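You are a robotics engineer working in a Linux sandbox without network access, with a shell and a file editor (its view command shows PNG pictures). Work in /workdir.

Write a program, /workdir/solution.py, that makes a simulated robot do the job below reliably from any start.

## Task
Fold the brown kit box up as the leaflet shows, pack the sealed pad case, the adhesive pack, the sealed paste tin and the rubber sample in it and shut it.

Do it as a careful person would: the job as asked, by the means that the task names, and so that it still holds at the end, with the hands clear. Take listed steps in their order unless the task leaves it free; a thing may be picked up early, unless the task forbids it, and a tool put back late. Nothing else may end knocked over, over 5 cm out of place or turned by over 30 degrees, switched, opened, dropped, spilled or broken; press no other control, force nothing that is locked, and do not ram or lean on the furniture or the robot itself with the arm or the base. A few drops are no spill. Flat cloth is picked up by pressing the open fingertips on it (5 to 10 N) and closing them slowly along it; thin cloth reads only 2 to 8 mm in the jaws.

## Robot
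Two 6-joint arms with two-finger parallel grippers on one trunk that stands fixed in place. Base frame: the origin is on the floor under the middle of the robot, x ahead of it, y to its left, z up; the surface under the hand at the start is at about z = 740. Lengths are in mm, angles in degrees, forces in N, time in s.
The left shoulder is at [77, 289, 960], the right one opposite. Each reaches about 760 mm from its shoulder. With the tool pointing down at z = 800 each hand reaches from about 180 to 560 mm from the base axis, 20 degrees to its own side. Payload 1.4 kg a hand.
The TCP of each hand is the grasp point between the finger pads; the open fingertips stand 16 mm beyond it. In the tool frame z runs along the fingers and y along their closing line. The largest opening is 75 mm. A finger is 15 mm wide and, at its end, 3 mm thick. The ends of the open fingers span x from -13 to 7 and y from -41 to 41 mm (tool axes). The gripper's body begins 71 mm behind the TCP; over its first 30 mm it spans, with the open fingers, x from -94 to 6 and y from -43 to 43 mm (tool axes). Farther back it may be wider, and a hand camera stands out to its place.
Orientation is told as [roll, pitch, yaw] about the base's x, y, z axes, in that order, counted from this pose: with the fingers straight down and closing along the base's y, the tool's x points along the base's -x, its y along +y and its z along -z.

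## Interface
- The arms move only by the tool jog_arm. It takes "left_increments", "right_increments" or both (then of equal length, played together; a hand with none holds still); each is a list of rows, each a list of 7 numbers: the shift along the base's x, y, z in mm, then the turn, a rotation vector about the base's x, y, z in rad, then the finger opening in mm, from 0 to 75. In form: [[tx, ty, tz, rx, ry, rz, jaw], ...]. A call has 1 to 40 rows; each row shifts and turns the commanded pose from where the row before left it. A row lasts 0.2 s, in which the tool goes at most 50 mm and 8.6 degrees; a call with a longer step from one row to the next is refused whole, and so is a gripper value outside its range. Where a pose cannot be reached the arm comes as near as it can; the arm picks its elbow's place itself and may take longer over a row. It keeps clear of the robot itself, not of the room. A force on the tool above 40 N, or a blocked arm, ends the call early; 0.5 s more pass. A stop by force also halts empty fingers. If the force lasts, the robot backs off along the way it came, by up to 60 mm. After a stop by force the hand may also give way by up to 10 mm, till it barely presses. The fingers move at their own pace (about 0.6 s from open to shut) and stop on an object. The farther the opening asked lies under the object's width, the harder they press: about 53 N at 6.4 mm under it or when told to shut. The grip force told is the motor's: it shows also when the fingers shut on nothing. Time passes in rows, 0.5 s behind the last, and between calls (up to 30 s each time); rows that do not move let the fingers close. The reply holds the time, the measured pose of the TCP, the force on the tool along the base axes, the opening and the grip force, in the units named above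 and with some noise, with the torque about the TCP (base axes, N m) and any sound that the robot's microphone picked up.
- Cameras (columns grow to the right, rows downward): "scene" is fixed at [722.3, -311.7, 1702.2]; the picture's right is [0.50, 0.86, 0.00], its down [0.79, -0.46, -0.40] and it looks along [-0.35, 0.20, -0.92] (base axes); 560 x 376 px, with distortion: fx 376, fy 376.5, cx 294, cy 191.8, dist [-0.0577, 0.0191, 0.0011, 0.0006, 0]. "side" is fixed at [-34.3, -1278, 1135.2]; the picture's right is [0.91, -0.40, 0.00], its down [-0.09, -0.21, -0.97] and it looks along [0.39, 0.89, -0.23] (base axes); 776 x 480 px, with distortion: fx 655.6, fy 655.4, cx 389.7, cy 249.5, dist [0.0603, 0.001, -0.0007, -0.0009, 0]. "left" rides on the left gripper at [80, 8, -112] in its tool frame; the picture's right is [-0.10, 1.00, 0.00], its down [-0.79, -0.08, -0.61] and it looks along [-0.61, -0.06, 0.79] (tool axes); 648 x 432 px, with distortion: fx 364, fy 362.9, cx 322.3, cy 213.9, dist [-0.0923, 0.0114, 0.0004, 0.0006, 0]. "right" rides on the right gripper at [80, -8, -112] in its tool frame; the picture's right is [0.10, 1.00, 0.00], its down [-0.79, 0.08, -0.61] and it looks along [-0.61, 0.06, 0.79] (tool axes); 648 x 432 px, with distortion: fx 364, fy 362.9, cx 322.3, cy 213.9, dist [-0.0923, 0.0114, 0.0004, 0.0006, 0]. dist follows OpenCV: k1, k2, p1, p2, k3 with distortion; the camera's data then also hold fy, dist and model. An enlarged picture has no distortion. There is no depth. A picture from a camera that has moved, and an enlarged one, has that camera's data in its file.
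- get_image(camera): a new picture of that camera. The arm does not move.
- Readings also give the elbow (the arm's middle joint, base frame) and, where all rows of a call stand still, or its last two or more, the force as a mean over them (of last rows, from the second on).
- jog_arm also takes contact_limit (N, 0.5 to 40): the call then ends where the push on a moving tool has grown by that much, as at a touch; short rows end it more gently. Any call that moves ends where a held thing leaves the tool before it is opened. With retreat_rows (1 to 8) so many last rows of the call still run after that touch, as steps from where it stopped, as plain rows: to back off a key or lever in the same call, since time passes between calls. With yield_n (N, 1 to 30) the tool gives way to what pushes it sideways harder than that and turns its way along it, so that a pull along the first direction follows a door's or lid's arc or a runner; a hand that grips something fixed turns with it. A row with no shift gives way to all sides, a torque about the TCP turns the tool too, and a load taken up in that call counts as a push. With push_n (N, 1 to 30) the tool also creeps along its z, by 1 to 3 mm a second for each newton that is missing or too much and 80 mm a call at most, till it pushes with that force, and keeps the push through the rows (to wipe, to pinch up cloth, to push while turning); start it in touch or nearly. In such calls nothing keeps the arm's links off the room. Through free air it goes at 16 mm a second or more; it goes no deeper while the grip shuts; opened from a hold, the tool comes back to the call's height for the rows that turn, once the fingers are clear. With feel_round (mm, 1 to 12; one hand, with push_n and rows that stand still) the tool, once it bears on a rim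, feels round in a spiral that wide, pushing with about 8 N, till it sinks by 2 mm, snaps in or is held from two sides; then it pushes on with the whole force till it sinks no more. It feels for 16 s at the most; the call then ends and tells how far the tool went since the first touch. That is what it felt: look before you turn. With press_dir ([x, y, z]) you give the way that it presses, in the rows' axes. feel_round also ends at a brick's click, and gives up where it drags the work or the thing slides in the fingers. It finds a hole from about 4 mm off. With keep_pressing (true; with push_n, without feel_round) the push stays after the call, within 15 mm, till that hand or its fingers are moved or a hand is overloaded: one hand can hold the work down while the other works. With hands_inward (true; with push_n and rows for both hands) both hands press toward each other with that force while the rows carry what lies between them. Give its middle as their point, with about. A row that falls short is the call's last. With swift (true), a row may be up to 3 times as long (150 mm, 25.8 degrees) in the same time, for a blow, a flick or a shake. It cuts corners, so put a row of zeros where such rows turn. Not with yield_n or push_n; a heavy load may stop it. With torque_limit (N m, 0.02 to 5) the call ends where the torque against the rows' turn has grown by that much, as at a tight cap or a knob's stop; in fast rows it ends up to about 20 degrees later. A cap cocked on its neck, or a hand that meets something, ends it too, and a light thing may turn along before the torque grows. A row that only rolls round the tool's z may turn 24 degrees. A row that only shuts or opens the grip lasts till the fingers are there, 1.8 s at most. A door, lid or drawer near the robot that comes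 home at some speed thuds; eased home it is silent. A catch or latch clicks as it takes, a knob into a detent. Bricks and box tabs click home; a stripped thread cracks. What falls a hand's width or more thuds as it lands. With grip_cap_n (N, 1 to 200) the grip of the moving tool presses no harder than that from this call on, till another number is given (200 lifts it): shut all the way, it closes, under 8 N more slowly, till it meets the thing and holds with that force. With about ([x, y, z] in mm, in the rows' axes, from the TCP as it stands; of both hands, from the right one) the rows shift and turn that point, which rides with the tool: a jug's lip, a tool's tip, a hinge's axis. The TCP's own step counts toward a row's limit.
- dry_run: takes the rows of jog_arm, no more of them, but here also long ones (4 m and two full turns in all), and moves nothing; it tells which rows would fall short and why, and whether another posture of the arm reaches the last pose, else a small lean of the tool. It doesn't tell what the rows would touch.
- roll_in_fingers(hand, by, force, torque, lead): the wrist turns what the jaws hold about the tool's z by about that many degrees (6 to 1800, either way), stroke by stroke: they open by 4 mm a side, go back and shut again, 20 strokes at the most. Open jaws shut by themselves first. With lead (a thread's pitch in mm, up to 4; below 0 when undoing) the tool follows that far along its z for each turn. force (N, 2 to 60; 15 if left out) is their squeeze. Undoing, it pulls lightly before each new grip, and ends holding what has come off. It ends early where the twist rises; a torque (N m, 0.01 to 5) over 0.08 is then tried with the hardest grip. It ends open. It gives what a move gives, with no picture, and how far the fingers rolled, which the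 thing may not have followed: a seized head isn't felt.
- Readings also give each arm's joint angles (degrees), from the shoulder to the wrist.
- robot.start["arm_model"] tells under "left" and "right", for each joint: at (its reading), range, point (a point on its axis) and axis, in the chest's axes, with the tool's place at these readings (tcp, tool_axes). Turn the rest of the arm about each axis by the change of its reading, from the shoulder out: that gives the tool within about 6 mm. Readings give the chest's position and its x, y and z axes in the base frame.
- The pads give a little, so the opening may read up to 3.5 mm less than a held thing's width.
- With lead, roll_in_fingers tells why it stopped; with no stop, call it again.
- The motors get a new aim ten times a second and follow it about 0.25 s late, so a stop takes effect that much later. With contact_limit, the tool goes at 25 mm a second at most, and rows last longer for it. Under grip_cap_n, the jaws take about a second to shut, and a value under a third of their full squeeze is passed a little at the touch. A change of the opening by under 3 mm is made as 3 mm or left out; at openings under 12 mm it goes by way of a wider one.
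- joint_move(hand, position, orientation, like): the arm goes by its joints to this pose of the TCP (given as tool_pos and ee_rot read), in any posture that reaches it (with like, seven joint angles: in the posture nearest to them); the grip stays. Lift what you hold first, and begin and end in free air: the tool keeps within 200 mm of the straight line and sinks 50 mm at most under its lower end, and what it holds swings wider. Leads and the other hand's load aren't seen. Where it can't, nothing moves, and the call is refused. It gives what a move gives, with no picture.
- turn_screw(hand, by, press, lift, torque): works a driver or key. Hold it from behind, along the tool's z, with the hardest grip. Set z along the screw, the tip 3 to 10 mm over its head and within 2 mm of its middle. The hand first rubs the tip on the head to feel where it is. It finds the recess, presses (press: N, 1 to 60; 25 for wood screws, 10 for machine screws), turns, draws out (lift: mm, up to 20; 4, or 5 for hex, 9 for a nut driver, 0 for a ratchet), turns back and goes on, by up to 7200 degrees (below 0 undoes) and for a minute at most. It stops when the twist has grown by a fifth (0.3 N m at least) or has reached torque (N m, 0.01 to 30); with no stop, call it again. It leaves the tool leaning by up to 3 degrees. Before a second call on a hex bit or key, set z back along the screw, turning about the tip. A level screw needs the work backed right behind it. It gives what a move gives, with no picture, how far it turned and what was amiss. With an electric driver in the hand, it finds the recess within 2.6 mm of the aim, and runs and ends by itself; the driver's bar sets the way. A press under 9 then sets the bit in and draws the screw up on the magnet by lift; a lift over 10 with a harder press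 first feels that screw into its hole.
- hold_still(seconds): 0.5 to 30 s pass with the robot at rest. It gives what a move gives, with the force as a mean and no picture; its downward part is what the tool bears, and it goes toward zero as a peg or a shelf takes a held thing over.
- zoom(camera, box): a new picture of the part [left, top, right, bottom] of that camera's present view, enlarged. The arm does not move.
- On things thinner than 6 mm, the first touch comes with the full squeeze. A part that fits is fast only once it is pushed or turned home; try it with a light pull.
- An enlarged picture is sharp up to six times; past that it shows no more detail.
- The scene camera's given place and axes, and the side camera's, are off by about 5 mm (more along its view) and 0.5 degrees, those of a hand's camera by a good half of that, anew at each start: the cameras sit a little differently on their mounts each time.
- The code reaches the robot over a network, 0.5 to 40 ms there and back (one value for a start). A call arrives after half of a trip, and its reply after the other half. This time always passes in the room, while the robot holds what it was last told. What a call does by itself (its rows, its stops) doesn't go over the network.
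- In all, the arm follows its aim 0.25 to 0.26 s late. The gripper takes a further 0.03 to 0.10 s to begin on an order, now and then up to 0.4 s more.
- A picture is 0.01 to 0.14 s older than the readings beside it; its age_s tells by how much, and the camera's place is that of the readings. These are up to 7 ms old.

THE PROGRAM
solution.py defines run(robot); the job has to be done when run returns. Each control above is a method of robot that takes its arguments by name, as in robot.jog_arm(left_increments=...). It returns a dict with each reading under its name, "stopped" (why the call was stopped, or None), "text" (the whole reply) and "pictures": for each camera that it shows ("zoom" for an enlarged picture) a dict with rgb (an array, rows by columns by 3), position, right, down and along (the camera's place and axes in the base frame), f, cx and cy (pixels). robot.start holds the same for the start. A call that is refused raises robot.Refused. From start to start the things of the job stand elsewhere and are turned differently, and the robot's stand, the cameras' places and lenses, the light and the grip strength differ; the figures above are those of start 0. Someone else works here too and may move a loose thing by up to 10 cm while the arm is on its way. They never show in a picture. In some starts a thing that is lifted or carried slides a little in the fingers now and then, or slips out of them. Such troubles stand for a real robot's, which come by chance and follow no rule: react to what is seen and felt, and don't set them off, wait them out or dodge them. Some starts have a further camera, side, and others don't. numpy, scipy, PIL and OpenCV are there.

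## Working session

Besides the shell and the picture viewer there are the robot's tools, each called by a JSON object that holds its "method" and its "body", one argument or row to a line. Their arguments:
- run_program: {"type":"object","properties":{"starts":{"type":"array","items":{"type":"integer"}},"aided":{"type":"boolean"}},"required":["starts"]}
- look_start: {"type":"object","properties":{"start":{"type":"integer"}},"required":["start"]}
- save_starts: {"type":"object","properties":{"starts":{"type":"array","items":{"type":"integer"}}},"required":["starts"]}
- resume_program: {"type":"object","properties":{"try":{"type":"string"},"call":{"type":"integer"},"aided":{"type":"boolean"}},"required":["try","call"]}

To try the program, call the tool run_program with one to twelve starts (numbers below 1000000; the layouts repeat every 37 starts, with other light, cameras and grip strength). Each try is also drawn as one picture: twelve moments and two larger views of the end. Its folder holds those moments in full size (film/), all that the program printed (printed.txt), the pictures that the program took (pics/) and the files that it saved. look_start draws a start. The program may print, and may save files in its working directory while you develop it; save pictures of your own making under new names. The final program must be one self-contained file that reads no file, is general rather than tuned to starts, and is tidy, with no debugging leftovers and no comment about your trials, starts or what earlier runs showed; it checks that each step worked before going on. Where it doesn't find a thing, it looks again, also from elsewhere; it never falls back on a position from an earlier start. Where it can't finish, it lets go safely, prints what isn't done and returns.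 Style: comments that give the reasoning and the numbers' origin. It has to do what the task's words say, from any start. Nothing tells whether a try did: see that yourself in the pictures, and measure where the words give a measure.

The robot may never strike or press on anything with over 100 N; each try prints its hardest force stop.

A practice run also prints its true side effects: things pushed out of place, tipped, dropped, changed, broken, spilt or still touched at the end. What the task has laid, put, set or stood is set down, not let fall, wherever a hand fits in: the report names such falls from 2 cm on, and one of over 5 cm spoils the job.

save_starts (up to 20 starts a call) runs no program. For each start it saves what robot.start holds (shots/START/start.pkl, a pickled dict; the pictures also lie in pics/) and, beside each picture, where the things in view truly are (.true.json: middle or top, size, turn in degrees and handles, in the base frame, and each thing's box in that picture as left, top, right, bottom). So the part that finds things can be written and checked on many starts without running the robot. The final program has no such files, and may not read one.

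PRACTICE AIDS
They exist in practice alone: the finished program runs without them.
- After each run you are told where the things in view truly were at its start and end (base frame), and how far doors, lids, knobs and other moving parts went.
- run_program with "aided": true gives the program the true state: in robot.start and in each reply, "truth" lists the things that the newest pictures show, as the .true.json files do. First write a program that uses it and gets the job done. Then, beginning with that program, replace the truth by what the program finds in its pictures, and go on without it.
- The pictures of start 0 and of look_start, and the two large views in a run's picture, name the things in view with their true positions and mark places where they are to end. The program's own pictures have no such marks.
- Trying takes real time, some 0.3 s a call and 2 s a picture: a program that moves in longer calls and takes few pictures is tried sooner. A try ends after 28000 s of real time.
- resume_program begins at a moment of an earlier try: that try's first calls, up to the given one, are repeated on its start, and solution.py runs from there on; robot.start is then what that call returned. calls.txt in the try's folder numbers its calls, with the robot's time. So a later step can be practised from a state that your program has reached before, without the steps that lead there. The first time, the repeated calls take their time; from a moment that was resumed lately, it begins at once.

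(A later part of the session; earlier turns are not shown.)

```bash
cd /workdir/dev; cat lib0.py kin.py vis.py
```

```text
import numpy as np, cv2, time
from scipy.spatial.transform import Rotation as Rot
np.set_printoptions(precision=1,suppress=True,linewidth=200)
R0=np.diag([-1.,1.,-1.])
def rpy(a): return Rot.from_euler('xyz',a,degrees=True).as_matrix()@R0
def to_rpy(R): return Rot.from_matrix(R@R0.T).as_euler('xyz',degrees=True)
def rv(v): return Rot.from_rotvec(v).as_matrix()
def logR(R): return Rot.from_matrix(R).as_rotvec()
H=('left','right')
def proj(pic,P):
    P=np.atleast_2d(P)-pic['position']
    x=P@pic['right']/(P@pic['along']); y=P@pic['down']/(P@pic['along'])
    if 'dist' in pic:
        k1,k2,p1,p2,k3=pic['dist']; r=x*x+y*y; g=1+k1*r+k2*r*r+k3*r**3
        x,y=x*g+2*p1*x*y+p2*(r+2*x*x), y*g+p1*(r+2*y*y)+2*p2*x*y
    return np.stack([pic['f']*x+pic['cx'],pic.get('fy',pic['f'])*y+pic['cy']],-1)
CAMS={}
def zoom_at(robot,cam,P,half):
    if cam not in CAMS: CAMS[cam]=robot.get_image(camera=cam)['pictures'][cam]
    pic=CAMS[cam]
    u,v=proj(pic,P)[0]; w=half*pic['f']/((np.array(P)-pic['position'])@pic['along'])
    a=pic['rgb'].shape[0]/pic['rgb'].shape[1]
    return robot.zoom(camera=cam,box=[float(u-w),float(v-w*a),float(u+w),float(v+w*a)])['pictures']['zoom']
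def ik(h,p,R):
    """joint angles (deg) and the slack of the reach (mm)"""
    sg=1 if h=='left' else -1
    W=np.array(p)+R@[-44.,0,-166.4]-[60,300*sg,960]
    az=np.arctan2(W[1],W[0]); e=np.array([np.cos(az),np.sin(az),0]); n=np.array([-e[1],e[0],0])
    z=R[:,2]; lat=np.arcsin(np.clip(z@n,-1,1)); pit=np.arctan2(z@e,z[2])%(2*np.pi)
    r=np.hypot(W[0],W[1])-20-74*np.sin(pit); hh=W[2]-74*np.cos(pit); D=np.hypot(r,hh)
    a,b=264.,252.2
    el=np.arccos(np.clip((D*D-a*a-b*b)/(2*a*b),-1,1))
    j2=np.arctan2(r,hh)-np.arctan2(b*np.sin(el),a+b*np.cos(el)); j3=el+np.radians(13.77); j4=pit-j2-j3
    x0=e*np.cos(pit)-np.array([0,0,1])*np.sin(pit); y0=np.cross(z,x0)
    j6=np.arctan2(R[:,0]@y0,R[:,0]@x0)
    return np.degrees([-sg*az,j2,j3,j4,lat,j6]),a+b-D
def truth(b,tag='',cams=('scene',)):
    th={}
    for c in cams:
        r=b.r.get_image(camera=c)
        for t in r.get('truth',[]): th[t['name'].replace('brown kit box','B')]=t
    s=' '.join(''.join(w[0] for w in n.split()[1:])+'=%.0f'%t['now'] for n,t in sorted(th.items()) if 'now' in t)
    B=th.get('B'); print('  T',tag,s,(B['centre'],B['yaw'],B['tilt']) if B else '')
    return th
def tool(yaw,tilt=0,toward=0):
    """fingers tilted by `tilt` so that they point toward azimuth `toward`"""
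    a=np.radians(toward)
    return rv(np.radians(tilt)*np.array([np.sin(a),-np.cos(a),0]))@rpy([0,0,yaw])
TIP=np.array([0,0,16.])
def fk(h,q,full=False):
    """TCP pose of the joint angles of ik(); with full also the joints' points and axes"""
    sg=1 if h=='left' else -1
    j1,j2,j3,j4,lat,j6=np.radians(q); az=-sg*j1
    up=np.array([0,0,1.]); e=np.array([np.cos(az),np.sin(az),0]); n=np.array([-e[1],e[0],0])
    d=lambda a:e*np.sin(a)+up*np.cos(a)
    S0=np.array([60,300.*sg,960]); S=S0+20*e; E=S+264*d(j2); P4=E+252.2*d(j2+j3-np.radians(13.77)); pit=j2+j3+j4
    W=P4+74*d(pit); z=d(pit)*np.cos(lat)+n*np.sin(lat); x0=d(pit+np.pi/2); y0=np.cross(z,x0)
    x=x0*np.cos(j6)+y0*np.sin(j6); R=np.stack([x,np.cross(z,x),z],1); p=W-R@[-44.,0,-166.4]
    if full: return p,R,np.array([S0,S,E,P4,W,W]),np.array([-sg*up,n,n,n,-x0,z])
    return p,R
def jac(h,q,pt=None):
    p,R,P,A=fk(h,q,True)
    return np.vstack([np.cross(A,(p if pt is None else pt)-P).T,A.T])
# The blank, flat: u across (away from the robot), v along (toward the front wall).
def _sym(half): return half+[(-u,v) for u,v in half[::-1]]
def _panels():
    P={'floor':(None,None,None,_sym([(91.5,-86.5),(91.5,86.5)]))}
    P['fw']=('floor',(0,86.5),(1,0),_sym([(92.7,86.5),(92.7,139.5)]))
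    P['wt']=('fw',(0,139.5),(1,0),_sym([(88.9,139.5),(88.5,146.3)]))
    P['iw']=('wt',(0,146.3),(1,0),_sym([(88.5,146.3),(85.7,196.7),(67.5,196.7),(65.7,199.5),(35,199.5),(33.2,196.7)]))
    P['bw']=('floor',(0,-86.5),(-1,0),_sym([(91.7,-139.8),(91.7,-86.5)]))
    P['l']=('bw',(0,-139.8),(-1,0),_sym([(88,-302.8),(88,-139.8)]))
    P['lf']=('l',(0,-302.8),(-1,0),_sym([(70.6,-347.8),(82.2,-302.8)]))
    for n,s in (('l',1),('r',-1)):
        m=lambda poly,t=1:[(s*u,t*v) for u,v in poly][::s*t]
        P[n+'s']=('floor',(s*91.5,0),(0,-s),m([(91.5,-83.5),(144.3,-83.5),(144.3,83.5),(91.5,83.5)]))
        ear=[(94.8,83.3),(142.5,83.3),(142.5,122.7),(132.4,142.7),(94.8,142.7)]
        P[n+'fe']=(n+'s',(0,83.3),(1,0),m(ear)); P[n+'be']=(n+'s',(0,-83.3),(-1,0),m(ear,-1))
        P[n+'lw']=('l',(s*87,0),(0,-s),m([(88,-296.3),(131.8,-279),(131.8,-195.5),(123.5,-178),(114.3,-163.5),(105,-154),(96,-147.5),(88,-146.5)]))
    return P
PANELS=_panels()
SLOTS=[[(s*32,77.4),(s*32,82),(s*68.7,82),(s*68.7,77.4)][::s] for s in (1,-1)]
def panel_frames(ang):
    """panel -> (R,t): flat point (u,v,z over the bench) to box frame"""
    T={}
    for n,(par,pt,ax,_) in PANELS.items():
        if par is None: T[n]=(np.eye(3),np.zeros(3)); continue
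        R=rv(np.radians(ang.get(n,0))*np.array([*ax,0.])); c=np.array([*pt,1.5]); Rp,tp=T[par]
        T[n]=(Rp@R,Rp@(c-R@c)+tp)
    return T
def _inside(poly,pts):
    poly=np.asarray(poly,float); x,y=pts[:,0,None],pts[:,1,None]; a=poly; b=np.roll(poly,-1,0)
    with np.errstate(divide='ignore',invalid='ignore'):
        return (((a[:,1]>y)!=(b[:,1]>y))&(x<a[:,0]+(y-a[:,1])*(b[:,0]-a[:,0])/(b[:,1]-a[:,1]))).sum(1)%2==1
def _samples(step=4):
    """points on the cut edges: panel, flat point, outward normal, width of the gap beyond"""
    out=[]
    for n,(_,_,_,poly) in PANELS.items():
        for pl in [poly]+(SLOTS if n=='floor' else []):
            pl=np.array(pl,float)
            for a,b in zip(pl,np.roll(pl,-1,0)):
                L=np.linalg.norm(b-a)
                if L<4: continue
                k=max(1,int(L/step)); nrm=np.array([b[1]-a[1],a[0]-b[0]])/L
                for t in (np.arange(k)+.5)/k: out.append((n,a+(b-a)*t,nrm,pl.shape[0]==4 and n=='floor' and L<40))
    pts=np.array([o[1] for o in out]); nr=np.array([o[2] for o in out]); slot=np.array([o[3] for o in out])
    cov=lambda d:np.any([_inside(p[3],pts+nr*d) for p in PANELS.values()],0)&~slot
    return np.array([o[0] for o in out]),pts,nr,cov(0.6),cov(5)&~cov(0.6)
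S_NAME,S_PT,S_NRM,S_CREASE,S_SLIT=_samples()
def hand_hulls(jaw):
    """convex pieces of a gripper, tool frame"""
    out=[]
    for s in (1,-1):
        g=jaw/2
        f=lambda rows:np.array([(x,s*y,z) for z,x0,x1,y0,y1 in rows for x in (x0,x1) for y in (g+y0,g+y1)],float)
        out+=[f([(16,-7,6,0,2.5),(-12,-33,6,0,7.5)]),f([(-12,-33,6,0,7.5),(-36,-57,6,0,18)]),f([(-36,-57,6,0,18),(-48,-88,6,0,24),(-66,-88,6,-22,24)])]
    out.append(np.array([(x,y,z) for x in (-94,7) for y in (-44,44) for z in (-64,-90)],float))
    return out
CAM_P={'left':np.array([80,8,-112.]),'right':np.array([80,-8,-112.])}
def cam_axes(pic): return np.stack([pic['right'],pic['down'],pic['along']],1)
def project(pic,C):
    """points in the camera's own axes -> pixels"""
    z=np.maximum(C[:,2],1); x,y=C[:,0]/z,C[:,1]/z
    if 'dist' in pic:
        k1,k2,p1,p2,k3=pic['dist']; r=np.minimum(x*x+y*y,1.6); g=1+k1*r+k2*r*r+k3*r**3
        x,y=x*g+2*p1*x*y+p2*(r+2*x*x), y*g+p1*(r+2*y*y)+2*p2*x*y
    return np.stack([pic['f']*x+pic['cx'],pic.get('fy',pic['f'])*y+pic['cy']],-1)
def hull_mask(pic,hulls,grow):
    m=np.zeros(pic['rgb'].shape[:2],np.uint8)
    for C in hulls:
        if C[:,2].min()>5: cv2.fillConvexPoly(m,cv2.convexHull(np.clip(project(pic,C),-3000,3000).astype(np.int32)),1)
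    return cv2.dilate(m,np.ones((2*grow+1,)*2,np.uint8))>0
def sample(img,q): return cv2.remap(img,q[...,0].astype(np.float32),q[...,1].astype(np.float32),cv2.INTER_LINEAR,borderMode=cv2.BORDER_REPLICATE)
def cardness(pic):
    f=cv2.GaussianBlur(pic['rgb'].astype(np.float32),(0,0),0.8); return f[...,0]-f[...,2]
def fit_flat(pic,Rc,pc,mask,ranges=(30,18,10,6,4,3)):
    """camera pose (in the box frame) from the outline of the flat blank"""
    f=cardness(pic); Hh,Ww=f.shape; k=~S_CREASE
    X=np.c_[S_PT[k],np.full(k.sum(),3.)]; Xn=X+np.c_[S_NRM[k],np.zeros(k.sum())]; slit=S_SLIT[k]
    R0_,p0=Rc.copy(),pc.copy()
    for rng in ranges:
        C=(X-pc)@Rc; q=project(pic,C); t=project(pic,(X+np.c_[-S_NRM[k][:,1],S_NRM[k][:,0],0*X[:,0]]-pc)@Rc)-q
        n=np.c_[t[:,1],-t[:,0]]; n/=np.linalg.norm(n,axis=1)[:,None]+1e-9; n*=np.sign(((project(pic,(Xn-pc)@Rc)-q)*n).sum(1))[:,None]
        ok=(C[:,2]>30)&(q[:,0]>3)&(q[:,0]<Ww-4)&(q[:,1]>3)&(q[:,1]<Hh-4)&(np.hypot(C[:,0],C[:,1])<1.25*C[:,2])
        ok[ok]=~mask[q[ok,1].astype(int),q[ok,0].astype(int)]
        if rng>8: ok&=~slit
        if ok.sum()<20: return None
        s=np.arange(-rng-1,rng+1.1,.5); Q=q[ok,None]+n[ok,None]*s[:,None]; prof=sample(f,Q)
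        g=(prof[:,:-4]-prof[:,4:]); sc=s[2:-2]; g[sample(mask.astype(np.float32),Q)[:,2:-2]>0]=0
        i=np.argmax(g*(1-0.3*(sc/rng)**2),1); r=np.arange(len(i)); i=np.clip(i,1,len(sc)-2)
        a,b,c=g[r,i-1],g[r,i],g[r,i+1]; d=sc[i]+0.5*np.clip((a-c)/(2*(a-2*b+c)-1e-6),-1,1)
        good=b>0.25*np.percentile(b,70); tgt=(q[ok]+n[ok]*d[:,None])[good]; Xo=X[ok][good]; no=n[ok][good]; sig=max(.4,rng/5)
        for _ in range(4):
            res=lambda R,p:((project(pic,(Xo-p)@R)-tgt)*no).sum(1)
            r0=res(Rc,pc); J=np.stack([res(Rc,pc+e*.1)-r0 for e in np.eye(3)]+[res(rv(e*np.radians(.01))@Rc,pc)-r0 for e in np.eye(3)],1)/([.1]*3+[.01]*3)
            w=1/(1+(r0/sig)**2)**2/sig**2/4; Pm=np.diag([1/10**2]*3+[1/3**2]*3); x=np.r_[pc-p0,np.degrees(logR(Rc@R0_.T))]
            A=J.T@(J*w[:,None])+Pm; dx=-np.linalg.solve(A,J.T@(w*r0)+Pm@x)
            pc=pc+dx[:3]; Rc=rv(np.radians(dx[3:]))@Rc
    return dict(R=Rc,p=pc,info=A,n=int(ok.sum()),inl=float((np.abs(r0)<1).sum()/ok.sum()),rms=float(np.median(np.abs(r0))),q=q[ok])
```

```bash
cd /workdir/dev; cat est.py ctl.py dbg.py
```

```text
LASH=np.array([.17,.09,.04,.07,.1,.12]); SAG=np.array([0,.04,.07,.1,.1,0]); DROOP=np.array([0,0,0,.1,.1,.4])
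CAL_SD=np.r_[.6,.6,.6,3.5,3.5,3.5, 3,3,3,.3,.3,.3, 14,8,8,.7,1,.3]
def gravity(h,q):
    p,R,P,A=fk(h,q,True)
    ms=[(1.2,(P[1]+P[2])/2),(1.0,(P[2]+P[3])/2),(.45,(P[3]+P[4])/2),(.4,P[4]+R[:,2]*20),(.65,p+R@[-40,0,-80])]
    m=np.array([0]+[a for a,_ in ms]); c=np.array([P[0]]+[a for _,a in ms])
    M=np.cumsum(m[::-1])[::-1]; d=np.cumsum((m[:,None]*c)[::-1],0)[::-1]-M[:,None]*P
    return 9.81e-3*(d[:,0]*A[:,1]-d[:,1]*A[:,0])
def sag(h,q): g=gravity(h,q); return SAG*g+DROOP*np.tanh(g/.05)
def play(lag): return -LASH*np.clip(lag/[.25,1,.6,.6,.6,.5],-1,1)
def true_tcp(h,q,cal):
    p,R=fk(h,q+cal[:6]); S=np.array([60,300 if h=='left' else -300,920.]); B=rv(np.radians(cal[15:18]))
    return S+B@(p-S)+cal[12:15],B@R
def motor_q(h,p,R,cal):
    S=np.array([60,300 if h=='left' else -300,920.]); B=rv(np.radians(cal[15:18]))
    q,slack=ik(h,S+B.T@(p-cal[12:15]-S),B.T@R)
    return q-cal[:6]-sag(h,q),slack
def view_pose(v,cal):
    p,R=true_tcp(v['h'],v['q'],cal)
    return p+R@(v['mp']+cal[6:9]),R@rv(np.radians(cal[9:12]))@v['mR']
def frame(pose):
    return np.array([pose[0],pose[1],740.]),rv([0,0,np.radians(pose[2])])
def adjust(views,cals,pose0):
    from scipy.optimize import least_squares
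    def res(z):
        cal={'left':z[:18],'right':z[18:36]}; c,Rb=frame(z[36:]); r=[z[:18]/CAL_SD,z[18:36]/CAL_SD,(z[36:]-pose0)/[10,10,1.5]]
        for v in views:
            p,R=view_pose(v,cal[v['h']]); r.append(v['L']@np.r_[Rb.T@(p-c)-v['fit']['p'],np.degrees(logR(Rb.T@R@v['fit']['R'].T))])
        return np.concatenate(r)
    r=least_squares(res,np.r_[cals['left'],cals['right'],pose0],x_scale=np.r_[CAL_SD,CAL_SD,10,10,1.5],loss='soft_l1',f_scale=2.5,max_nfev=12)
    return {'left':r.x[:18],'right':r.x[18:36]},r.x[36:],r.fun[39:].reshape(-1,6)
def snap(b,h):
    a=b.a[h]; r=b.r.get_image(camera=h); pic=r['pictures'][h]; A=Rot.from_matrix(cam_axes(pic)).as_matrix()
    if 'truth' in r: b.last=dict(b.last,truth=r['truth'])
    a.R=A@a.mR.T; a.p=pic['position']-a.R@CAM_P[h]; a.q=ik(h,a.p,a.R)[0]
    v=dict(h=h,pic=pic,q=a.link_q(),mp=CAM_P[h],mR=a.mR,gap=a.gap)
    v['mask']=hull_mask(pic,[(X-v['mp']-a.cal[6:9])@v['mR'] for X in hand_hulls(a.gap)],9)
    return v
def fit_view(v,cal,pose,rng):
    c,Rb=frame(pose); p,R=view_pose(v,cal); best=None
    for tr in range(60):
        k=min(tr,8)/8
        F=fit_flat(v['pic'],Rb.T@rv(rng.normal(0,.045*k,3))@R,Rb.T@(p-c)+rng.normal(0,7*k,3),v['mask'])
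        if F and (best is None or F['inl']>best['inl']): best=F
        if best and best['inl']>.8: break
    if best is None or best['inl']<.6 or best['n']<80: return False
    v['fit']=fit_flat(v['pic'],best['R'],best['p'],v['mask'],(4,3,3))
    v['L']=np.linalg.cholesky(np.linalg.inv(np.linalg.inv(v['fit']['info'])+np.diag([.4**2]*3+[.08**2]*3))).T
    return True
def feasible(h,p,R,cal=np.zeros(18),m=0):
    q,sl=motor_q(h,p-R@TIP,R,cal)
    return sl>6+m and abs(q[3])<84-m/2 and abs(q[4])<80 and abs(q[5])<115-m/2 and q[2]<165
def calibrate(b,pose):
    rng=np.random.default_rng(0); views=[]; cals={h:np.zeros(18) for h in H}
    for h,o,sg in (('right','left',-1),('left','right',1)):
        b.go(**{o:dict(p=[270,-sg*330,900],R=tool(0))},speed=40,still=0)
        for roll,tilt,side,dv,z in ((0,0,0,0,150),(70,20,60,20,130),(30,30,0,-20,120),(-30,25,-70,0,130),(-75,15,-40,20,110),(0,20,80,30,100)):
            c,Rb=frame(pose)
            for k in np.arange(0,1,.05):
                p=c+Rb@[-50,dv+sg*20,z]; S=np.array([60,sg*300,p[2]]); p=p+(S-p)*k*.5
                az=np.degrees(np.arctan2(*(p-S)[1::-1]))
                R=(tool(0,k*40,az)@R0)@tool(az+roll,tilt,az+side)
                if feasible(h,p,R,cals[h],8): break
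            b.go(**{h:dict(p=p,R=R)},speed=35,still=2)
            v=snap(b,h)
            if fit_view(v,cals[h],pose,rng):
                views.append(v); cals,pose,res=adjust(views,cals,pose)
                for g in H: b.a[g].set_cal(cals[g])
            else: print('view failed',h,roll)
    print('cal res',np.sqrt((res**2).mean(1)),pose); b.views=views
    return pose
MOUNT={'left':rv([-0.4964, -0.5474, 1.6015]),'right':rv([-0.5333, -0.4837, 1.4155])}
KP=np.array([80,80,80,10,10,10.])
F_UP=np.array([.28,1.3,.6,.7,.72,.58]); F_DN=np.array([.3,1.2,1.2,.72,.72,.72])
def six(F): return np.r_[F,np.zeros(6-len(F))]
def lerp(a,b,n):
    """n waypoints (p,R,F,jaw) from a (left out) to b"""
    w=logR(b[1]@a[1].T)
    return [(a[0]+(b[0]-a[0])*t,rv(w*t)@a[1],six(a[2])+(six(b[2])-six(a[2]))*t,b[3]) for t in np.arange(1,n+1)/n]
class Arm:
    def __init__(s,h,r):
        s.h=h; s.cal=np.zeros(18); s.read(r); s.resync(); s.jaw=75.; s.way=(*s.tip(),np.zeros(3),75.); s.fr=np.zeros(6); s.qd=s.q.copy()
        s.mR=MOUNT[h]
    def read(s,r):
        s.p=np.array(r[s.h+'_tool_pos'],float); s.R=rpy(r[s.h+'_ee_rot']); s.q=ik(s.h,s.p,s.R)[0]
        s.F=np.array(r[s.h+'_contact_force'],float); s.gap=r[s.h+'_finger_gap']
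    def resync(s): s.cp,s.cR,s.qc=s.p.copy(),s.R.copy(),s.q.copy(); s.fr=np.zeros(6); s.qd=s.q.copy()
    def lost(s): s.resync(); s.way=(*s.tip(),np.zeros(3),s.jaw)
    def link_q(s): return s.q+sag(s.h,s.q)+play(s.qc-s.q)
    def tip(s): p,R=true_tcp(s.h,s.link_q(),s.cal); return p+R@TIP,R
    def q_of(s,p,R): return motor_q(s.h,p-R@TIP,R,s.cal)[0]
    def set_cal(s,cal):
        s.cal=cal; p,R=true_tcp(s.h,s.qd+sag(s.h,s.qd),cal); s.way=(p+R@TIP,R,*s.way[2:])
    def row(s,qc,jaw):
        p,R=fk(s.h,qc); d=p-s.cp; w=logR(R@s.cR.T)
        k=max(1,np.linalg.norm(d)/49,np.degrees(np.linalg.norm(w))/8.5); d/=k; w/=k
        s.cp=s.cp+d; s.cR=rv(w)@s.cR; s.qc=qc; s.jaw=jaw
        return [*map(float,d),*map(float,w),float(jaw)]
    def rows(s,ways):
        out=[]
        for p,R,F,jaw in ways:
            q=s.q_of(p,R); d=q-s.qd
            s.fr=np.clip(s.fr+8*d,-F_DN-LASH,F_UP+LASH); s.qd=q
            pm,Rm=fk(s.h,q+s.cal[:6]); s.ff=np.degrees(jac(s.h,q+s.cal[:6],pm+Rm@TIP).T@six(F)/1000*np.r_[1,1,1,1,1,1]/KP)
            out.append(s.row(q+s.fr+s.ff,jaw)); s.way=(p,R,F,jaw)
        return out
    def push(s):
        """force that the tip exerts, from the joints' lag (friction included)"""
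        J=jac(s.h,s.q,s.p+s.R@TIP)[:3]/1000; w=1/np.array([.45,1.8,1.3,.14,.14,.14])
        return np.linalg.lstsq(J.T*w[:,None],np.radians(s.qc-s.q)*KP*w,rcond=None)[0]
class Rig:
    def __init__(s,robot):
        s.r=robot; s.last=robot.start; s.a={h:Arm(h,robot.start) for h in H}
    def send(s,rows,**kw):
        n=max(map(len,rows.values()))
        for i in range(0,n,40):
            s.last=s.r.jog_arm(**{h+'_increments':r[i:i+40] for h,r in rows.items()},**kw)
            for a in s.a.values(): a.read(s.last)
            bad=False
            for k in s.last:
                if 'reach' in k: print('   SHORT',k[:5],s.last[k]); s.a[k.split()[0]].lost(); bad=True
                if 'sound' in k or 'hear' in k or 'micro' in k: print('   SOUND',s.last[k])
            if s.last['stopped']:
                print('   STOP',s.last['stopped']); bad=True
                for h in rows: s.a[h].lost()
            if bad: return False
        return True
    def go(s,speed=25,still=1,n=1,**kw):
        """each hand: dict or list of dicts with p,R,F,jaw (kept if left out)"""
        tg={h:kw.pop(h) for h in H if h in kw}; tg={h:t if isinstance(t,list) else [t] for h,t in tg.items()}
        rows={h:[] for h in tg}
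        for i in range(max(map(len,tg.values()))):
            seg={}; m=n
            for h,t in tg.items():
                a=s.a[h].way; d=t[i] if i<len(t) else {}
                b=(np.array(d.get('p',a[0]),float),d.get('R',a[1]),np.array(d.get('F',a[2]),float),d.get('jaw',a[3])); seg[h]=(a,b)
                m=max(m,int(np.ceil(max(np.linalg.norm(b[0]-a[0])/speed,np.degrees(np.linalg.norm(logR(b[1]@a[1].T)))/6,np.linalg.norm(b[2][:3]-a[2][:3])/4))))
            for h,(a,b) in seg.items(): rows[h]+=s.a[h].rows(lerp(a,b,m))
        for h in rows: rows[h]+=[[0.]*6+[float(s.a[h].jaw)]]*still
        return s.send(rows,**kw)
    def settle(s,*hs,tol=0.8,tries=4):
        for _ in range(tries):
            rows={}
            for h in hs:
                a=s.a[h]
                if np.linalg.norm(a.tip()[0]-a.way[0])<tol: continue
                e=a.qd-a.q-play(a.qc-a.q); lag=a.qc-a.q; lim=np.where(e>0,F_UP,-F_DN)
                # a joint that already pulls the right way only needs the rest added; one that doesn't must cross its play
                new=np.where(lag*np.sign(e)>0.6*np.abs(lim),a.qc+e,a.qd+0.85*lim)
                new=np.where(np.abs(e)>0.06,new,a.qc); a.fr=new-a.qd
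                rows[h]=[a.row(new,a.jaw),[0.]*6+[float(a.jaw)]]
            if not rows: break
            s.send(rows)
    def rep(s,h,tag=''):
        a=s.a[h]; print(tag,h[0],'t',s.last['time_s'],'tip',a.tip()[0],'err',a.tip()[0]-a.way[0],'lag',a.qc-a.q,'F',a.F,'push',a.push(),'gap',a.gap)
def ang(b,*names):
    d={''.join(w[0] for w in t['name'].split()[3:]):t['now'] for t in b.last.get('truth',[]) if 'now' in t}
    return ' '.join('%s=%.1f'%(n,d[n]) for n in (names or sorted(d)) if n in d)
def boxframe(r):
    T={t['name']:t for t in r['truth']}; B=T['brown kit box']
    c=np.array(B['centre']); c[2]=740; ya=B['yaw']+180 if B['yaw']<0 else B['yaw']-180
    Rb=rv([0,0,np.radians(ya)]); return c,ya,Rb,(lambda u,v,z: c+Rb@[u,v,z]),(lambda *x:Rb@x)
import pickle,base64
class Counted:
    def __init__(s,r,n0): s._r=r; s.n=n0; s.start=r.start; s.Refused=r.Refused
    def __getattr__(s,k):
        f=getattr(s._r,k)
        def g(**kw): s.n+=1; return f(**kw)
        return g
def ck(b,name):
    pickle.dump(dict(n=b.r.n,a={h:b.a[h].__dict__ for h in H},w=b.w),open('ck_%s.pkl'%name,'wb')); print('CK',name,b.r.n)
def rig(robot):
    st=pickle.loads(base64.b64decode(CK)) if CK else None
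    r=Counted(robot,st['n'] if st else 0)
    if st is None: b=Rig(r); b.w={}; return b
    b=Rig.__new__(Rig); b.r=r; b.last=robot.start; b.w=st['w']; b.a={}
    for h in H: b.a[h]=Arm.__new__(Arm); b.a[h].__dict__.update(st['a'][h])
    return b
def tb(b):
    for t in b.last.get('truth',[]):
        if t['name']=='brown kit box': return np.array(t['centre']),(t['yaw']+360)%360-180,t['tilt']
def true_pose(b,cam='side'):
    r=b.r.get_image(camera=cam); b.last=dict(b.last,truth=r['truth']); c,y,_=tb(b); c0,y0=b.w['t0']; p0=b.w['pose']
    T={t['name']:t for t in r['truth']}
    if 'brown kit box inside' in T: pass
    d=rv([0,0,np.radians(p0[2]-y0)])@(c-c0)
    return np.array([p0[0]+d[0],p0[1]+d[1],p0[2]+y-y0])
def hinges(b): return {''.join(w[0] for w in t['name'].split()[3:]):t['now'] for t in b.last.get('truth',[]) if 'now' in t}
```

```bash
cd /workdir/dev; cat e10.py; echo ------; cat e12.py; echo -----; cat g2.py; echo ----; cat tl.py; cat ../shots/12/pics/*scene.true.json | head -c 5000
```

```text
def run(robot):
    b=rig(robot); r=b.r; A=b.a['right']
    ps=true_pose(b); c,Rb=frame(ps); ya=ps[2]; P=lambda *x:c+Rb@x; V=lambda *x:Rb@x
    def wp(th,s0):
        t=np.radians(th); d=np.array([-np.cos(t),np.sin(t)]); n=np.array([np.sin(t),np.cos(t)])
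        tau=max(0,min(th-s0,70))*3.2
        if th<=90: q=[-91.5,1.5]+53*d-1.5*n-[4.5,14]; f=tau/53*(n-d*max(0,1-th/70))
        else: q=[-91.5,1.5]+40*d-2*n-[2.5,0]; f=tau/40*n
        return dict(p=P(q[0],-30,q[1]),F=V(f[0],0,f[1])),dict(F=V(-f[0],0,-8))
    def fold(th,hold=0):
        s0=hinges(b)['rs']; w=wp(s0-3,s0)[0]
        b.go(right=[dict(p=P(-160,-30,70)),dict(p=w['p']-V(15,0,0)),w],speed=15)
        W=[wp(t,s0) for t in np.r_[np.arange(s0,th,10),th]]
        if not b.go(right=[w[0] for w in W],left=[w[1] for w in W],speed=10,still=1): raise SystemExit
        s=ang(b,'rs'); f=Rb.T@A.push()
        if hold: b.last=r.hold_still(seconds=hold)
        s2=ang(b,'rs'); zoom_at(r,'side',P(-90,0,25),110)
        W=W[::-2]; b.go(right=[w[0] for w in W]+[dict(p=W[-1][0]['p']-V(20,0,0),F=[0,0,0])],left=[w[1] for w in W],speed=15,still=1)
        print(th,hold,s,s2,f,'set',ang(b,'rs'),tb(b)[0]-b.w['t0'][0],tb(b)[1:])
    fold(115); fold(135); ck(b,'b'); fold(155); fold(178); fold(178); fold(178,10); ck(b,'c'); b.last=r.hold_still(seconds=30); print(ang(b,'rs'))
------
def run(robot):
    b=rig(robot); r=b.r; A=b.a['right']
    ps=true_pose(b); c,Rb=frame(ps); ya=ps[2]; P=lambda *x:c+Rb@x; V=lambda *x:Rb@x
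    def wp(th,s0):
        t=np.radians(th); d=np.array([-np.cos(t),np.sin(t)]); n=np.array([np.sin(t),np.cos(t)])
        tau=max(0,min(th-s0,70))*3.2
        if th<=90: q=[-91.5,1.5]+53*d-1.5*n-[4.5,14]; f=tau/53*(n-d*max(0,1-th/70))
        else: q=[-91.5,1.5]+40*d-2*n-[2.5,0]; f=tau/40*n
        return dict(p=P(q[0],-30,q[1]),F=V(f[0],0,f[1])),dict(F=V(0,0,-10))
    def fold(th,hold=0):
        s0=hinges(b)['rs']; w=wp(s0-3,s0)[0]
        b.go(right=[dict(p=P(-160,-30,70)),dict(p=w['p']-V(15,0,0)),w],speed=15)
        W=[wp(t,s0) for t in np.r_[np.arange(s0,th,10),th]]
        if not b.go(right=[w[0] for w in W],left=[w[1] for w in W],speed=10,still=1): raise SystemExit
        s=ang(b,'rs'); f=Rb.T@A.push()
        for i in range(hold): b.last=r.hold_still(seconds=30)
        s2=ang(b,'rs')
        W=W[::-2]; b.go(right=[w[0] for w in W]+[dict(p=W[-1][0]['p']-V(20,0,0),F=[0,0,0])],left=[w[1] for w in W],speed=15,still=1)
        print(th,hold,s,s2,f,'set',ang(b,'rs'),tb(b)[0]-b.w['t0'][0],tb(b)[1:])
    t=time.time(); fold(100,1); fold(100,2); fold(100,4); print('real',time.time()-t)
    b.go(right=[dict(p=P(-160,-30,90)),dict(p=P(-100,-200,120))]); L=b.a['left']
    for f in range(2,16):
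        ok=b.go(left=dict(F=V(-f,0,-10)),still=2); print(f,tb(b)[0]-b.w['t0'][0],'off',L.cp-L.p,'lag',L.qc-L.q,Rb.T@L.push(),L.F)
        if not ok: break
-----
import sys,pickle,re
for f in ('lib0','kin'): exec(open('/workdir/dev/%s.py'%f).read())
def balls(h,p,R,jaw):
    q=ik(h,p,R)[0]; _,_,P,A=fk(h,q,True); B=[]; N=[]
    g=jaw/2; sg=1 if h=='left' else -1
    L=[('tip',(0,s*(g+1),11),6) for s in (1,-1)]+[('f1',(x,s*(g+2),z),7) for s in (1,-1) for x,z in ((0,-3),(-14,-3),(0,-16),(-27,-16))]
    L+=[('f2',(x,s*(g+7),z),11) for s in (1,-1) for x,z in ((-4,-32),(-22,-32),(-42,-32))]+[('f3',(x,s*(g+11),-52),13) for s in (1,-1) for x in (-6,-30,-54,-77)]
    L+=[('body',(x,y,-75),14) for x in (-6,-31,-56,-81) for y in (-31,0,31)]
    L+=[('cyl',(-44,0,z),30) for z in (-105,-135,-166,-180)]+[('cam',(82,8*sg,-115),18),('stalk',(50,5*sg,-118),8),('stalk',(20,3*sg,-118),8)]
    for n,c,r in L: B.append([*(p+R@c),r]); N.append(n)
    for k in (30,58): B.append([*(P[4]-A[4]*k),34]); N.append('m5')
    B.append([*((P[4]+P[3])/2-A[4]*45),34]); N.append('l4')
    for k in (-12,12): B.append([*(P[3]+A[3]*k),36]); N.append('j4')
    el=P[2]+np.cross(A[2],P[3]-P[2])/252*-0
    for t in np.linspace(.12,1,8): B.append([*(P[3]+(P[2]-P[3])*t),36]); N.append('fore')
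    return np.array(B),N
if __name__=='__main__':
  body,pair=pickle.load(open('/tmp/g.pkl','rb'))
  from scipy.optimize import least_squares
  BB=[balls(*x) for x in body]
  def d(x,B):
    dx=np.maximum(B[:,0]-x[0],0); dz=np.maximum(np.maximum(B[:,2]-x[1],x[2]-B[:,2]),0); dy=np.maximum(np.abs(B[:,1])-x[4],0)
    return np.sqrt(dx*dx+dz*dz+dy*dy)-B[:,3]-x[3]
  r=least_squares(lambda x:[d(x,B).min() for B,_ in BB],[150,880,820,15,400],loss='soft_l1',f_scale=2); print(r.x,np.percentile(r.fun,[0,5,50,95,100]))
  import collections; C=collections.defaultdict(list)
  for (B,N),e in zip(BB,r.fun): C[N[d(r.x,B).argmin()]].append(e)
  for k,v in C.items(): print(k,len(v),np.percentile(v,[0,25,50,75,100]))
  C=collections.defaultdict(list)
  for s in pair:
    (A,Na),(B,Nb)=[balls(h,*s[h]) for h in H]; D=np.linalg.norm(A[:,None,:3]-B[None,:,:3],axis=2)-A[:,3,None]-B[:,3]; i,j=np.unravel_index(D.argmin(),D.shape)
    C[tuple(sorted((Na[i],Nb[j])))].append(round(D.min()))
  for k,v in C.items(): print(k,sorted(v))
----
import pickle,json,glob,numpy as np,cv2,sys
sys.path.insert(0,'/workdir/dev')
def load(i):
    s=pickle.load(open(f'/workdir/shots/{i}/start.pkl','rb')); th={}
    for f in glob.glob(f'/workdir/shots/{i}/pics/*.true.json'):
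        for t in json.load(open(f))['things']: th[t['name']]=t
    return s,th
def boxpose(th):
    b=th['brown kit box']; c=np.array(b['centre'][:2])
    d=np.array(th['brown kit box wall top']['centre'][:2])-np.array(th['brown kit box back wall']['centre'][:2])
    return c,np.arctan2(d[1],d[0])-np.pi/2
{"time_s": 0.0, "things": [{"name": "brown kit box", "centre": [446.0, -69.0, 741.0], "size": [183.0, 173.0, 3.0], "yaw": -176.0, "tilt": 0, "foot_top_z": [740.0, 743.0], "box": [283, 144, 387, 246]}, {"name": "sealed pad case", "centre": [529.0, 179.0, 749.0], "size": [62.0, 46.0, 18.0], "yaw": -23.0, "tilt": 0, "foot_top_z": [740.0, 758.0], "box": [297, 83, 325, 104]}, {"name": "brown kit box inside", "top": [446.0, -71.0, 743.0], "size": [156.0, 136.0], "yaw": -176.0}, {"name": "adhesive pack", "centre": [509.0, 275.0, 750.0], "size": [75.0, 32.0, 20.0], "yaw": 19.0, "tilt": 0, "foot_top_z": [740.0, 760.0], "box": [271, 52, 300, 82]}, {"name": "sealed paste tin", "centre": [419.0, 253.0, 749.0], "size": [46.0, 46.0, 19.0], "yaw": -60.0, "tilt": 0, "foot_top_z": [740.0, 759.0], "box": [248, 79, 267, 99]}, {"name": "rubber sample", "centre": [367.0, 172.0, 749.0], "size": [40.0, 40.0, 18.0], "yaw": 27.0, "tilt": 0, "foot_top_z": [740.0, 758.0]}, {"name": "brown kit box right side", "centre": [328.0, -78.0, 741.0], "moves": "turns", "axis": [-0.08, 1.0, 0.0], "pivot": [355.0, -76.0, 741.0], "now": 0.0, "shut_open": [90.0, 0.0], "box": [272, 188, 321, 258]}, {"name": "brown kit box right front ear", "centre": [320.0, 34.0, 741.0], "handles": [[323.0, 57.0, 741.0]], "moves": "turns", "axis": [1.0, 0.08, 0.0], "pivot": [322.0, 5.0, 741.0], "now": -0.0, "shut_open": [90.0, 0.0]}, {"name": "brown kit box right back ear", "centre": [337.0, -191.0, 741.0], "handles": [[343.0,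 -213.0, 741.0]], "moves": "turns", "axis": [-1.0, -0.08, 0.0], "pivot": [334.0, -161.0, 741.0], "now": 0.0, "shut_open": [90.0, 0.0], "box": [302, 245, 335, 277]}, {"name": "brown kit box inner wall", "centre": [433.0, 103.0, 741.0], "handles": [[432.0, 121.0, 741.0]], "moves": "turns", "axis": [1.0, 0.08, 0.0], "pivot": [435.0, 76.0, 741.0], "now": -0.0, "shut_open": [90.0, 0.0], "box": [290, 111, 328, 148]}, {"name": "brown kit box wall top", "centre": [435.0, 73.0, 741.0], "moves": "turns", "axis": [1.0, 0.08, 0.0], "pivot": [436.0, 70.0, 741.0], "now": -0.0, "shut_open": [90.0, 0.0], "box": [293, 126, 329, 150]}, {"name": "brown kit box front wall", "centre": [438.0, 43.0, 741.0], "moves": "turns", "axis": [1.0, 0.08, 0.0], "pivot": [440.0, 17.0, 741.0], "now": -0.0, "shut_open": [90.0, 0.0], "box": [295, 127, 343, 171]}, {"name": "brown kit box back wall", "centre": [455.0, -182.0, 741.0], "moves": "turns", "axis": [-1.0, -0.08, 0.0], "pivot": [453.0, -156.0, 741.0], "now": -0.0, "shut_open": [90.0, 0.0], "box": [322, 203, 401, 266]}, {"name": "brown kit box right lid wing", "centre": [356.0, -302.0, 741.0], "handles": [[340.0, -315.0, 741.0]], "moves": "turns", "axis": [-0.08, 1.0, 0.0], "pivot": [376.0, -297.0, 741.0], "now": 0.0, "shut_open": [90.0, 0.0], "box": [333, 267, 378, 330]}, {"name": "brown kit box left front ear", "centre": [555.0, 52.0, 741.0], "handles": [[543.0, 73.0, 741.0]], "moves": "turns", "axis": [1.0, 0.08, 0.0], "pivot": [558.0, 22.0, 741.0], "now": -0.0, "shut_open": [90.0, 0.0], "box": [331, 119, 361, 144]}, {"name": "brown kit box left side", "centre": [564.0, -61.0, 741.0], "moves": "turns", "axis": [0.08, -1.0, 0.0], "pivot": [538.0, -63.0, 741.0], "now": 0.0, "shut_open": [90.0, 0.0], "box": [345, 134, 404, 201]}]}
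```

View /workdir/start0/pics/000_scene.png

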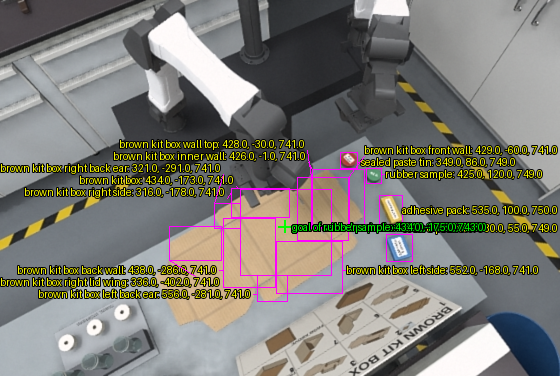

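```bash
cd /workdir; ls runs/027_start12 runs/027_start12/film runs/027_start12/pics | head -60; ls shots/12 shots/12/pics; cat dev/e9.py; cat dev/mont.py
```

```text
runs/027_start12:
calls.txt
ck_b.pkl
ck_c.pkl
film
film.png
pics
printed.txt
solution.py

runs/027_start12/film:
00_195s.png
01_206s.png
02_206s.png
03_219s.png
04_219s.png
05_233s.png
06_233s.png
07_251s.png
08_251s.png
09_284s.png
10_284s.png
11_284s.png

runs/027_start12/pics:
178_side.json
178_side.png
181_side.json
181_side.png
182_zoom.json
182_zoom.png
187_zoom.json
187_zoom.png
191_zoom.json
191_zoom.png
196_zoom.json
196_zoom.png
201_zoom.json
201_zoom.png
207_zoom.json
207_zoom.png
shots/12:
pics
start.pkl

shots/12/pics:
000_left.json
000_left.png
000_left.true.json
000_right.json
000_right.png
000_right.true.json
000_scene.json
000_scene.png
000_scene.true.json
000_side.json
000_side.png
000_side.true.json
def run(robot):
    b=rig(robot); r=b.r; A=b.a['right']
    for stage in range(5):
        ps=true_pose(b); c,Rb=frame(ps); ya=ps[2]; P=lambda *x:c+Rb@x; V=lambda *x:Rb@x; ax=V(0,1,0)
        th=np.radians(hinges(b)['rs']); L=53
        if th>np.radians(70): break
        a=min(32,69-L*np.cos(th)); ui=-91.5+a
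        def pose(roll,gap,zi=3,Fz=18,jaw=None,m=1):
            R=rv(np.radians(roll)*ax)@tool(ya+90); e=rv(np.radians(roll)*ax)@V(-1,0,0)
            F=np.array([0,0,-Fz]); return dict(p=P(ui,0,zi)+e*gap/2,R=R,jaw=gap if jaw is None else jaw,F=np.r_[F,m*np.cross(-e*gap/2,F)])
        b.go(right=[pose(0,75,60,0),pose(0,75,7,0)],speed=15); b.settle('right')
        b.go(right=pose(0,75,1,1,m=0),speed=4,still=0); b.go(right=pose(0,75,3,15),speed=4,still=0)
        g=a+L*np.cos(th); h=L*np.sin(th)
        def st(roll,gap,still=1,**k):
            b.go(right=pose(roll,gap,**k),speed=5,grip_cap_n=12,still=still); p,R=A.tip(); d=Rb.T@R[:,2]
            print(roll,ang(b,'rs'),'exp gap %.0f'%gap,'roll %.1f'%np.degrees(np.arctan2(-d[0],-d[2])),'gap',A.gap,b.last['right_grip_force'],Rb.T@A.push(),tb(b)[0]-b.w['t0'][0],tb(b)[1:])
        st(0,g,jaw=g-8,still=4)
        for roll in (6,12,18,24):
            ts=np.radians(np.arange(0,120,.5)); E=np.stack([a+L*np.cos(ts),L*np.sin(ts)],1); ro=np.radians(roll)
            i=np.argmin(np.abs(E@[-np.sin(ro),np.cos(ro)]-h)+(ts>1.7)*9); g=E[i]@[np.cos(ro),np.sin(ro)]
            st(roll,g,jaw=max(0,g-8))
        zoom_at(r,'side',P(-115,0,15),70)
        b.go(right=pose(24,g,jaw=75,Fz=12),still=2); b.go(right=[pose(0,75,3,Fz=3),pose(0,75,60,0)],speed=15); print('set',ang(b,'rs')); ck(b,'s%d'%stage)
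import cv2,glob,sys,numpy as np,os
# usage: mont.py pattern cols width [indices]
d=sorted(glob.glob('/workdir/runs/*'))[-1] if not os.environ.get('RUN') else glob.glob('/workdir/runs/'+os.environ['RUN']+'*')[0]
f=sorted(glob.glob(d+'/'+sys.argv[1]),key=lambda x:[int(t) if t.isdigit() else t for t in __import__('re').split(r'(\d+)',x)]); cols=int(sys.argv[2]); w=int(sys.argv[3])
if len(sys.argv)>4: f=eval('f['+sys.argv[4]+']') if ':' in sys.argv[4] else [f[int(i)] for i in sys.argv[4].split(',')]
ims=[]
for x in f:
    a=cv2.imread(x); a=cv2.resize(a,(w,int(w*0.64)),interpolation=cv2.INTER_AREA); cv2.putText(a,os.path.basename(x)[:-4],(3,14),0,0.45,(0,255,255),1); ims.append(a)
while len(ims)%cols: ims.append(ims[0]*0)
cv2.imwrite('/tmp/m.png',np.vstack([np.hstack(ims[i:i+cols]) for i in range(0,len(ims),cols)]))
print(d,len(f))
```

View /workdir/runs/027_start12/film.png

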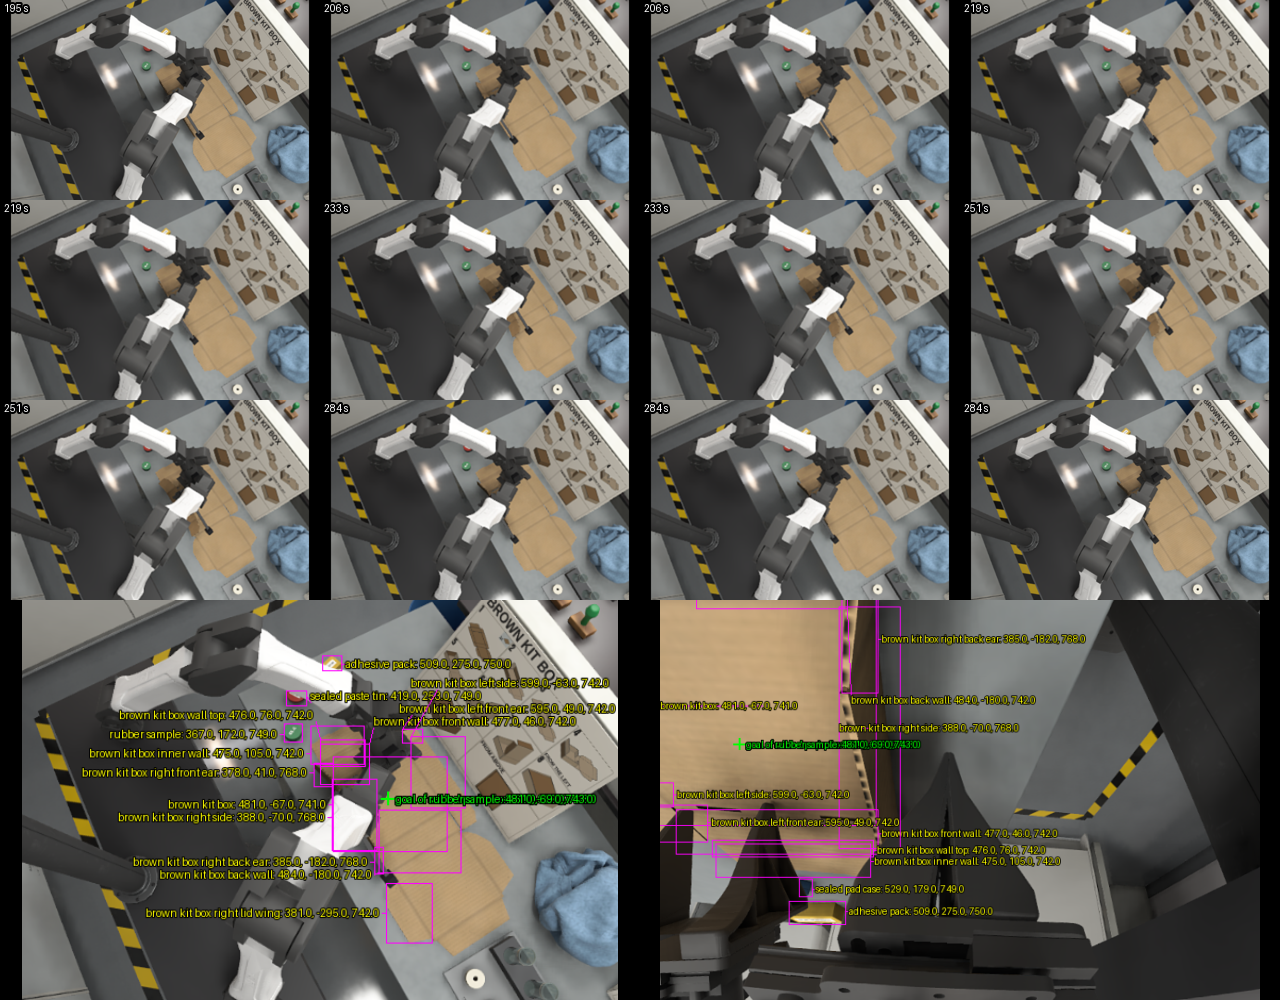

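```bash
cd /workdir; cat runs/027_start12/printed.txt | head -40; nproc; python3 -c "import numba" ; which gcc cc clang; python3 -V
```

```text
115 0 rs=114.9 rs=114.9 [ 2.9 -0.7  4.1] set rs=58.5 [34.  2.  1.] (2.0, 0)
135 0 rs=134.8 rs=134.8 [ 2.6 -0.5  1.2] set rs=69.7 [34.  2.  1.] (2.0, 0)
CK b 154
155 0 rs=140.5 rs=140.5 [ 3.3  0.5 -5.3] set rs=76.2 [34.  2.  1.] (2.0, 0)
178 0 rs=143.6 rs=143.6 [  3.1   1.6 -13.4] set rs=80.9 [34.  2.  1.] (2.0, 0)
178 0 rs=145.3 rs=145.3 [  3.    1.6 -12.9] set rs=83.4 [34.  2.  1.] (2.0, 0)
178 10 rs=145.8 rs=146.6 [  2.9   1.6 -12.6] set rs=87.4 [35.  2.  1.] (2.0, 0)
CK c 171
rs=87.3
2
Python 3.13.15Traceback (most recent call last):
  File "<string>", line 1, in <module>
    import numba
ModuleNotFoundError: No module named 'numba'
which: no gcc in (/usr/local/sbin:/usr/local/bin:/usr/sbin:/usr/bin:/sbin:/bin)
which: no cc in (/usr/local/sbin:/usr/local/bin:/usr/sbin:/usr/bin:/sbin:/bin)
which: no clang in (/usr/local/sbin:/usr/local/bin:/usr/sbin:/usr/bin:/sbin:/bin)
```

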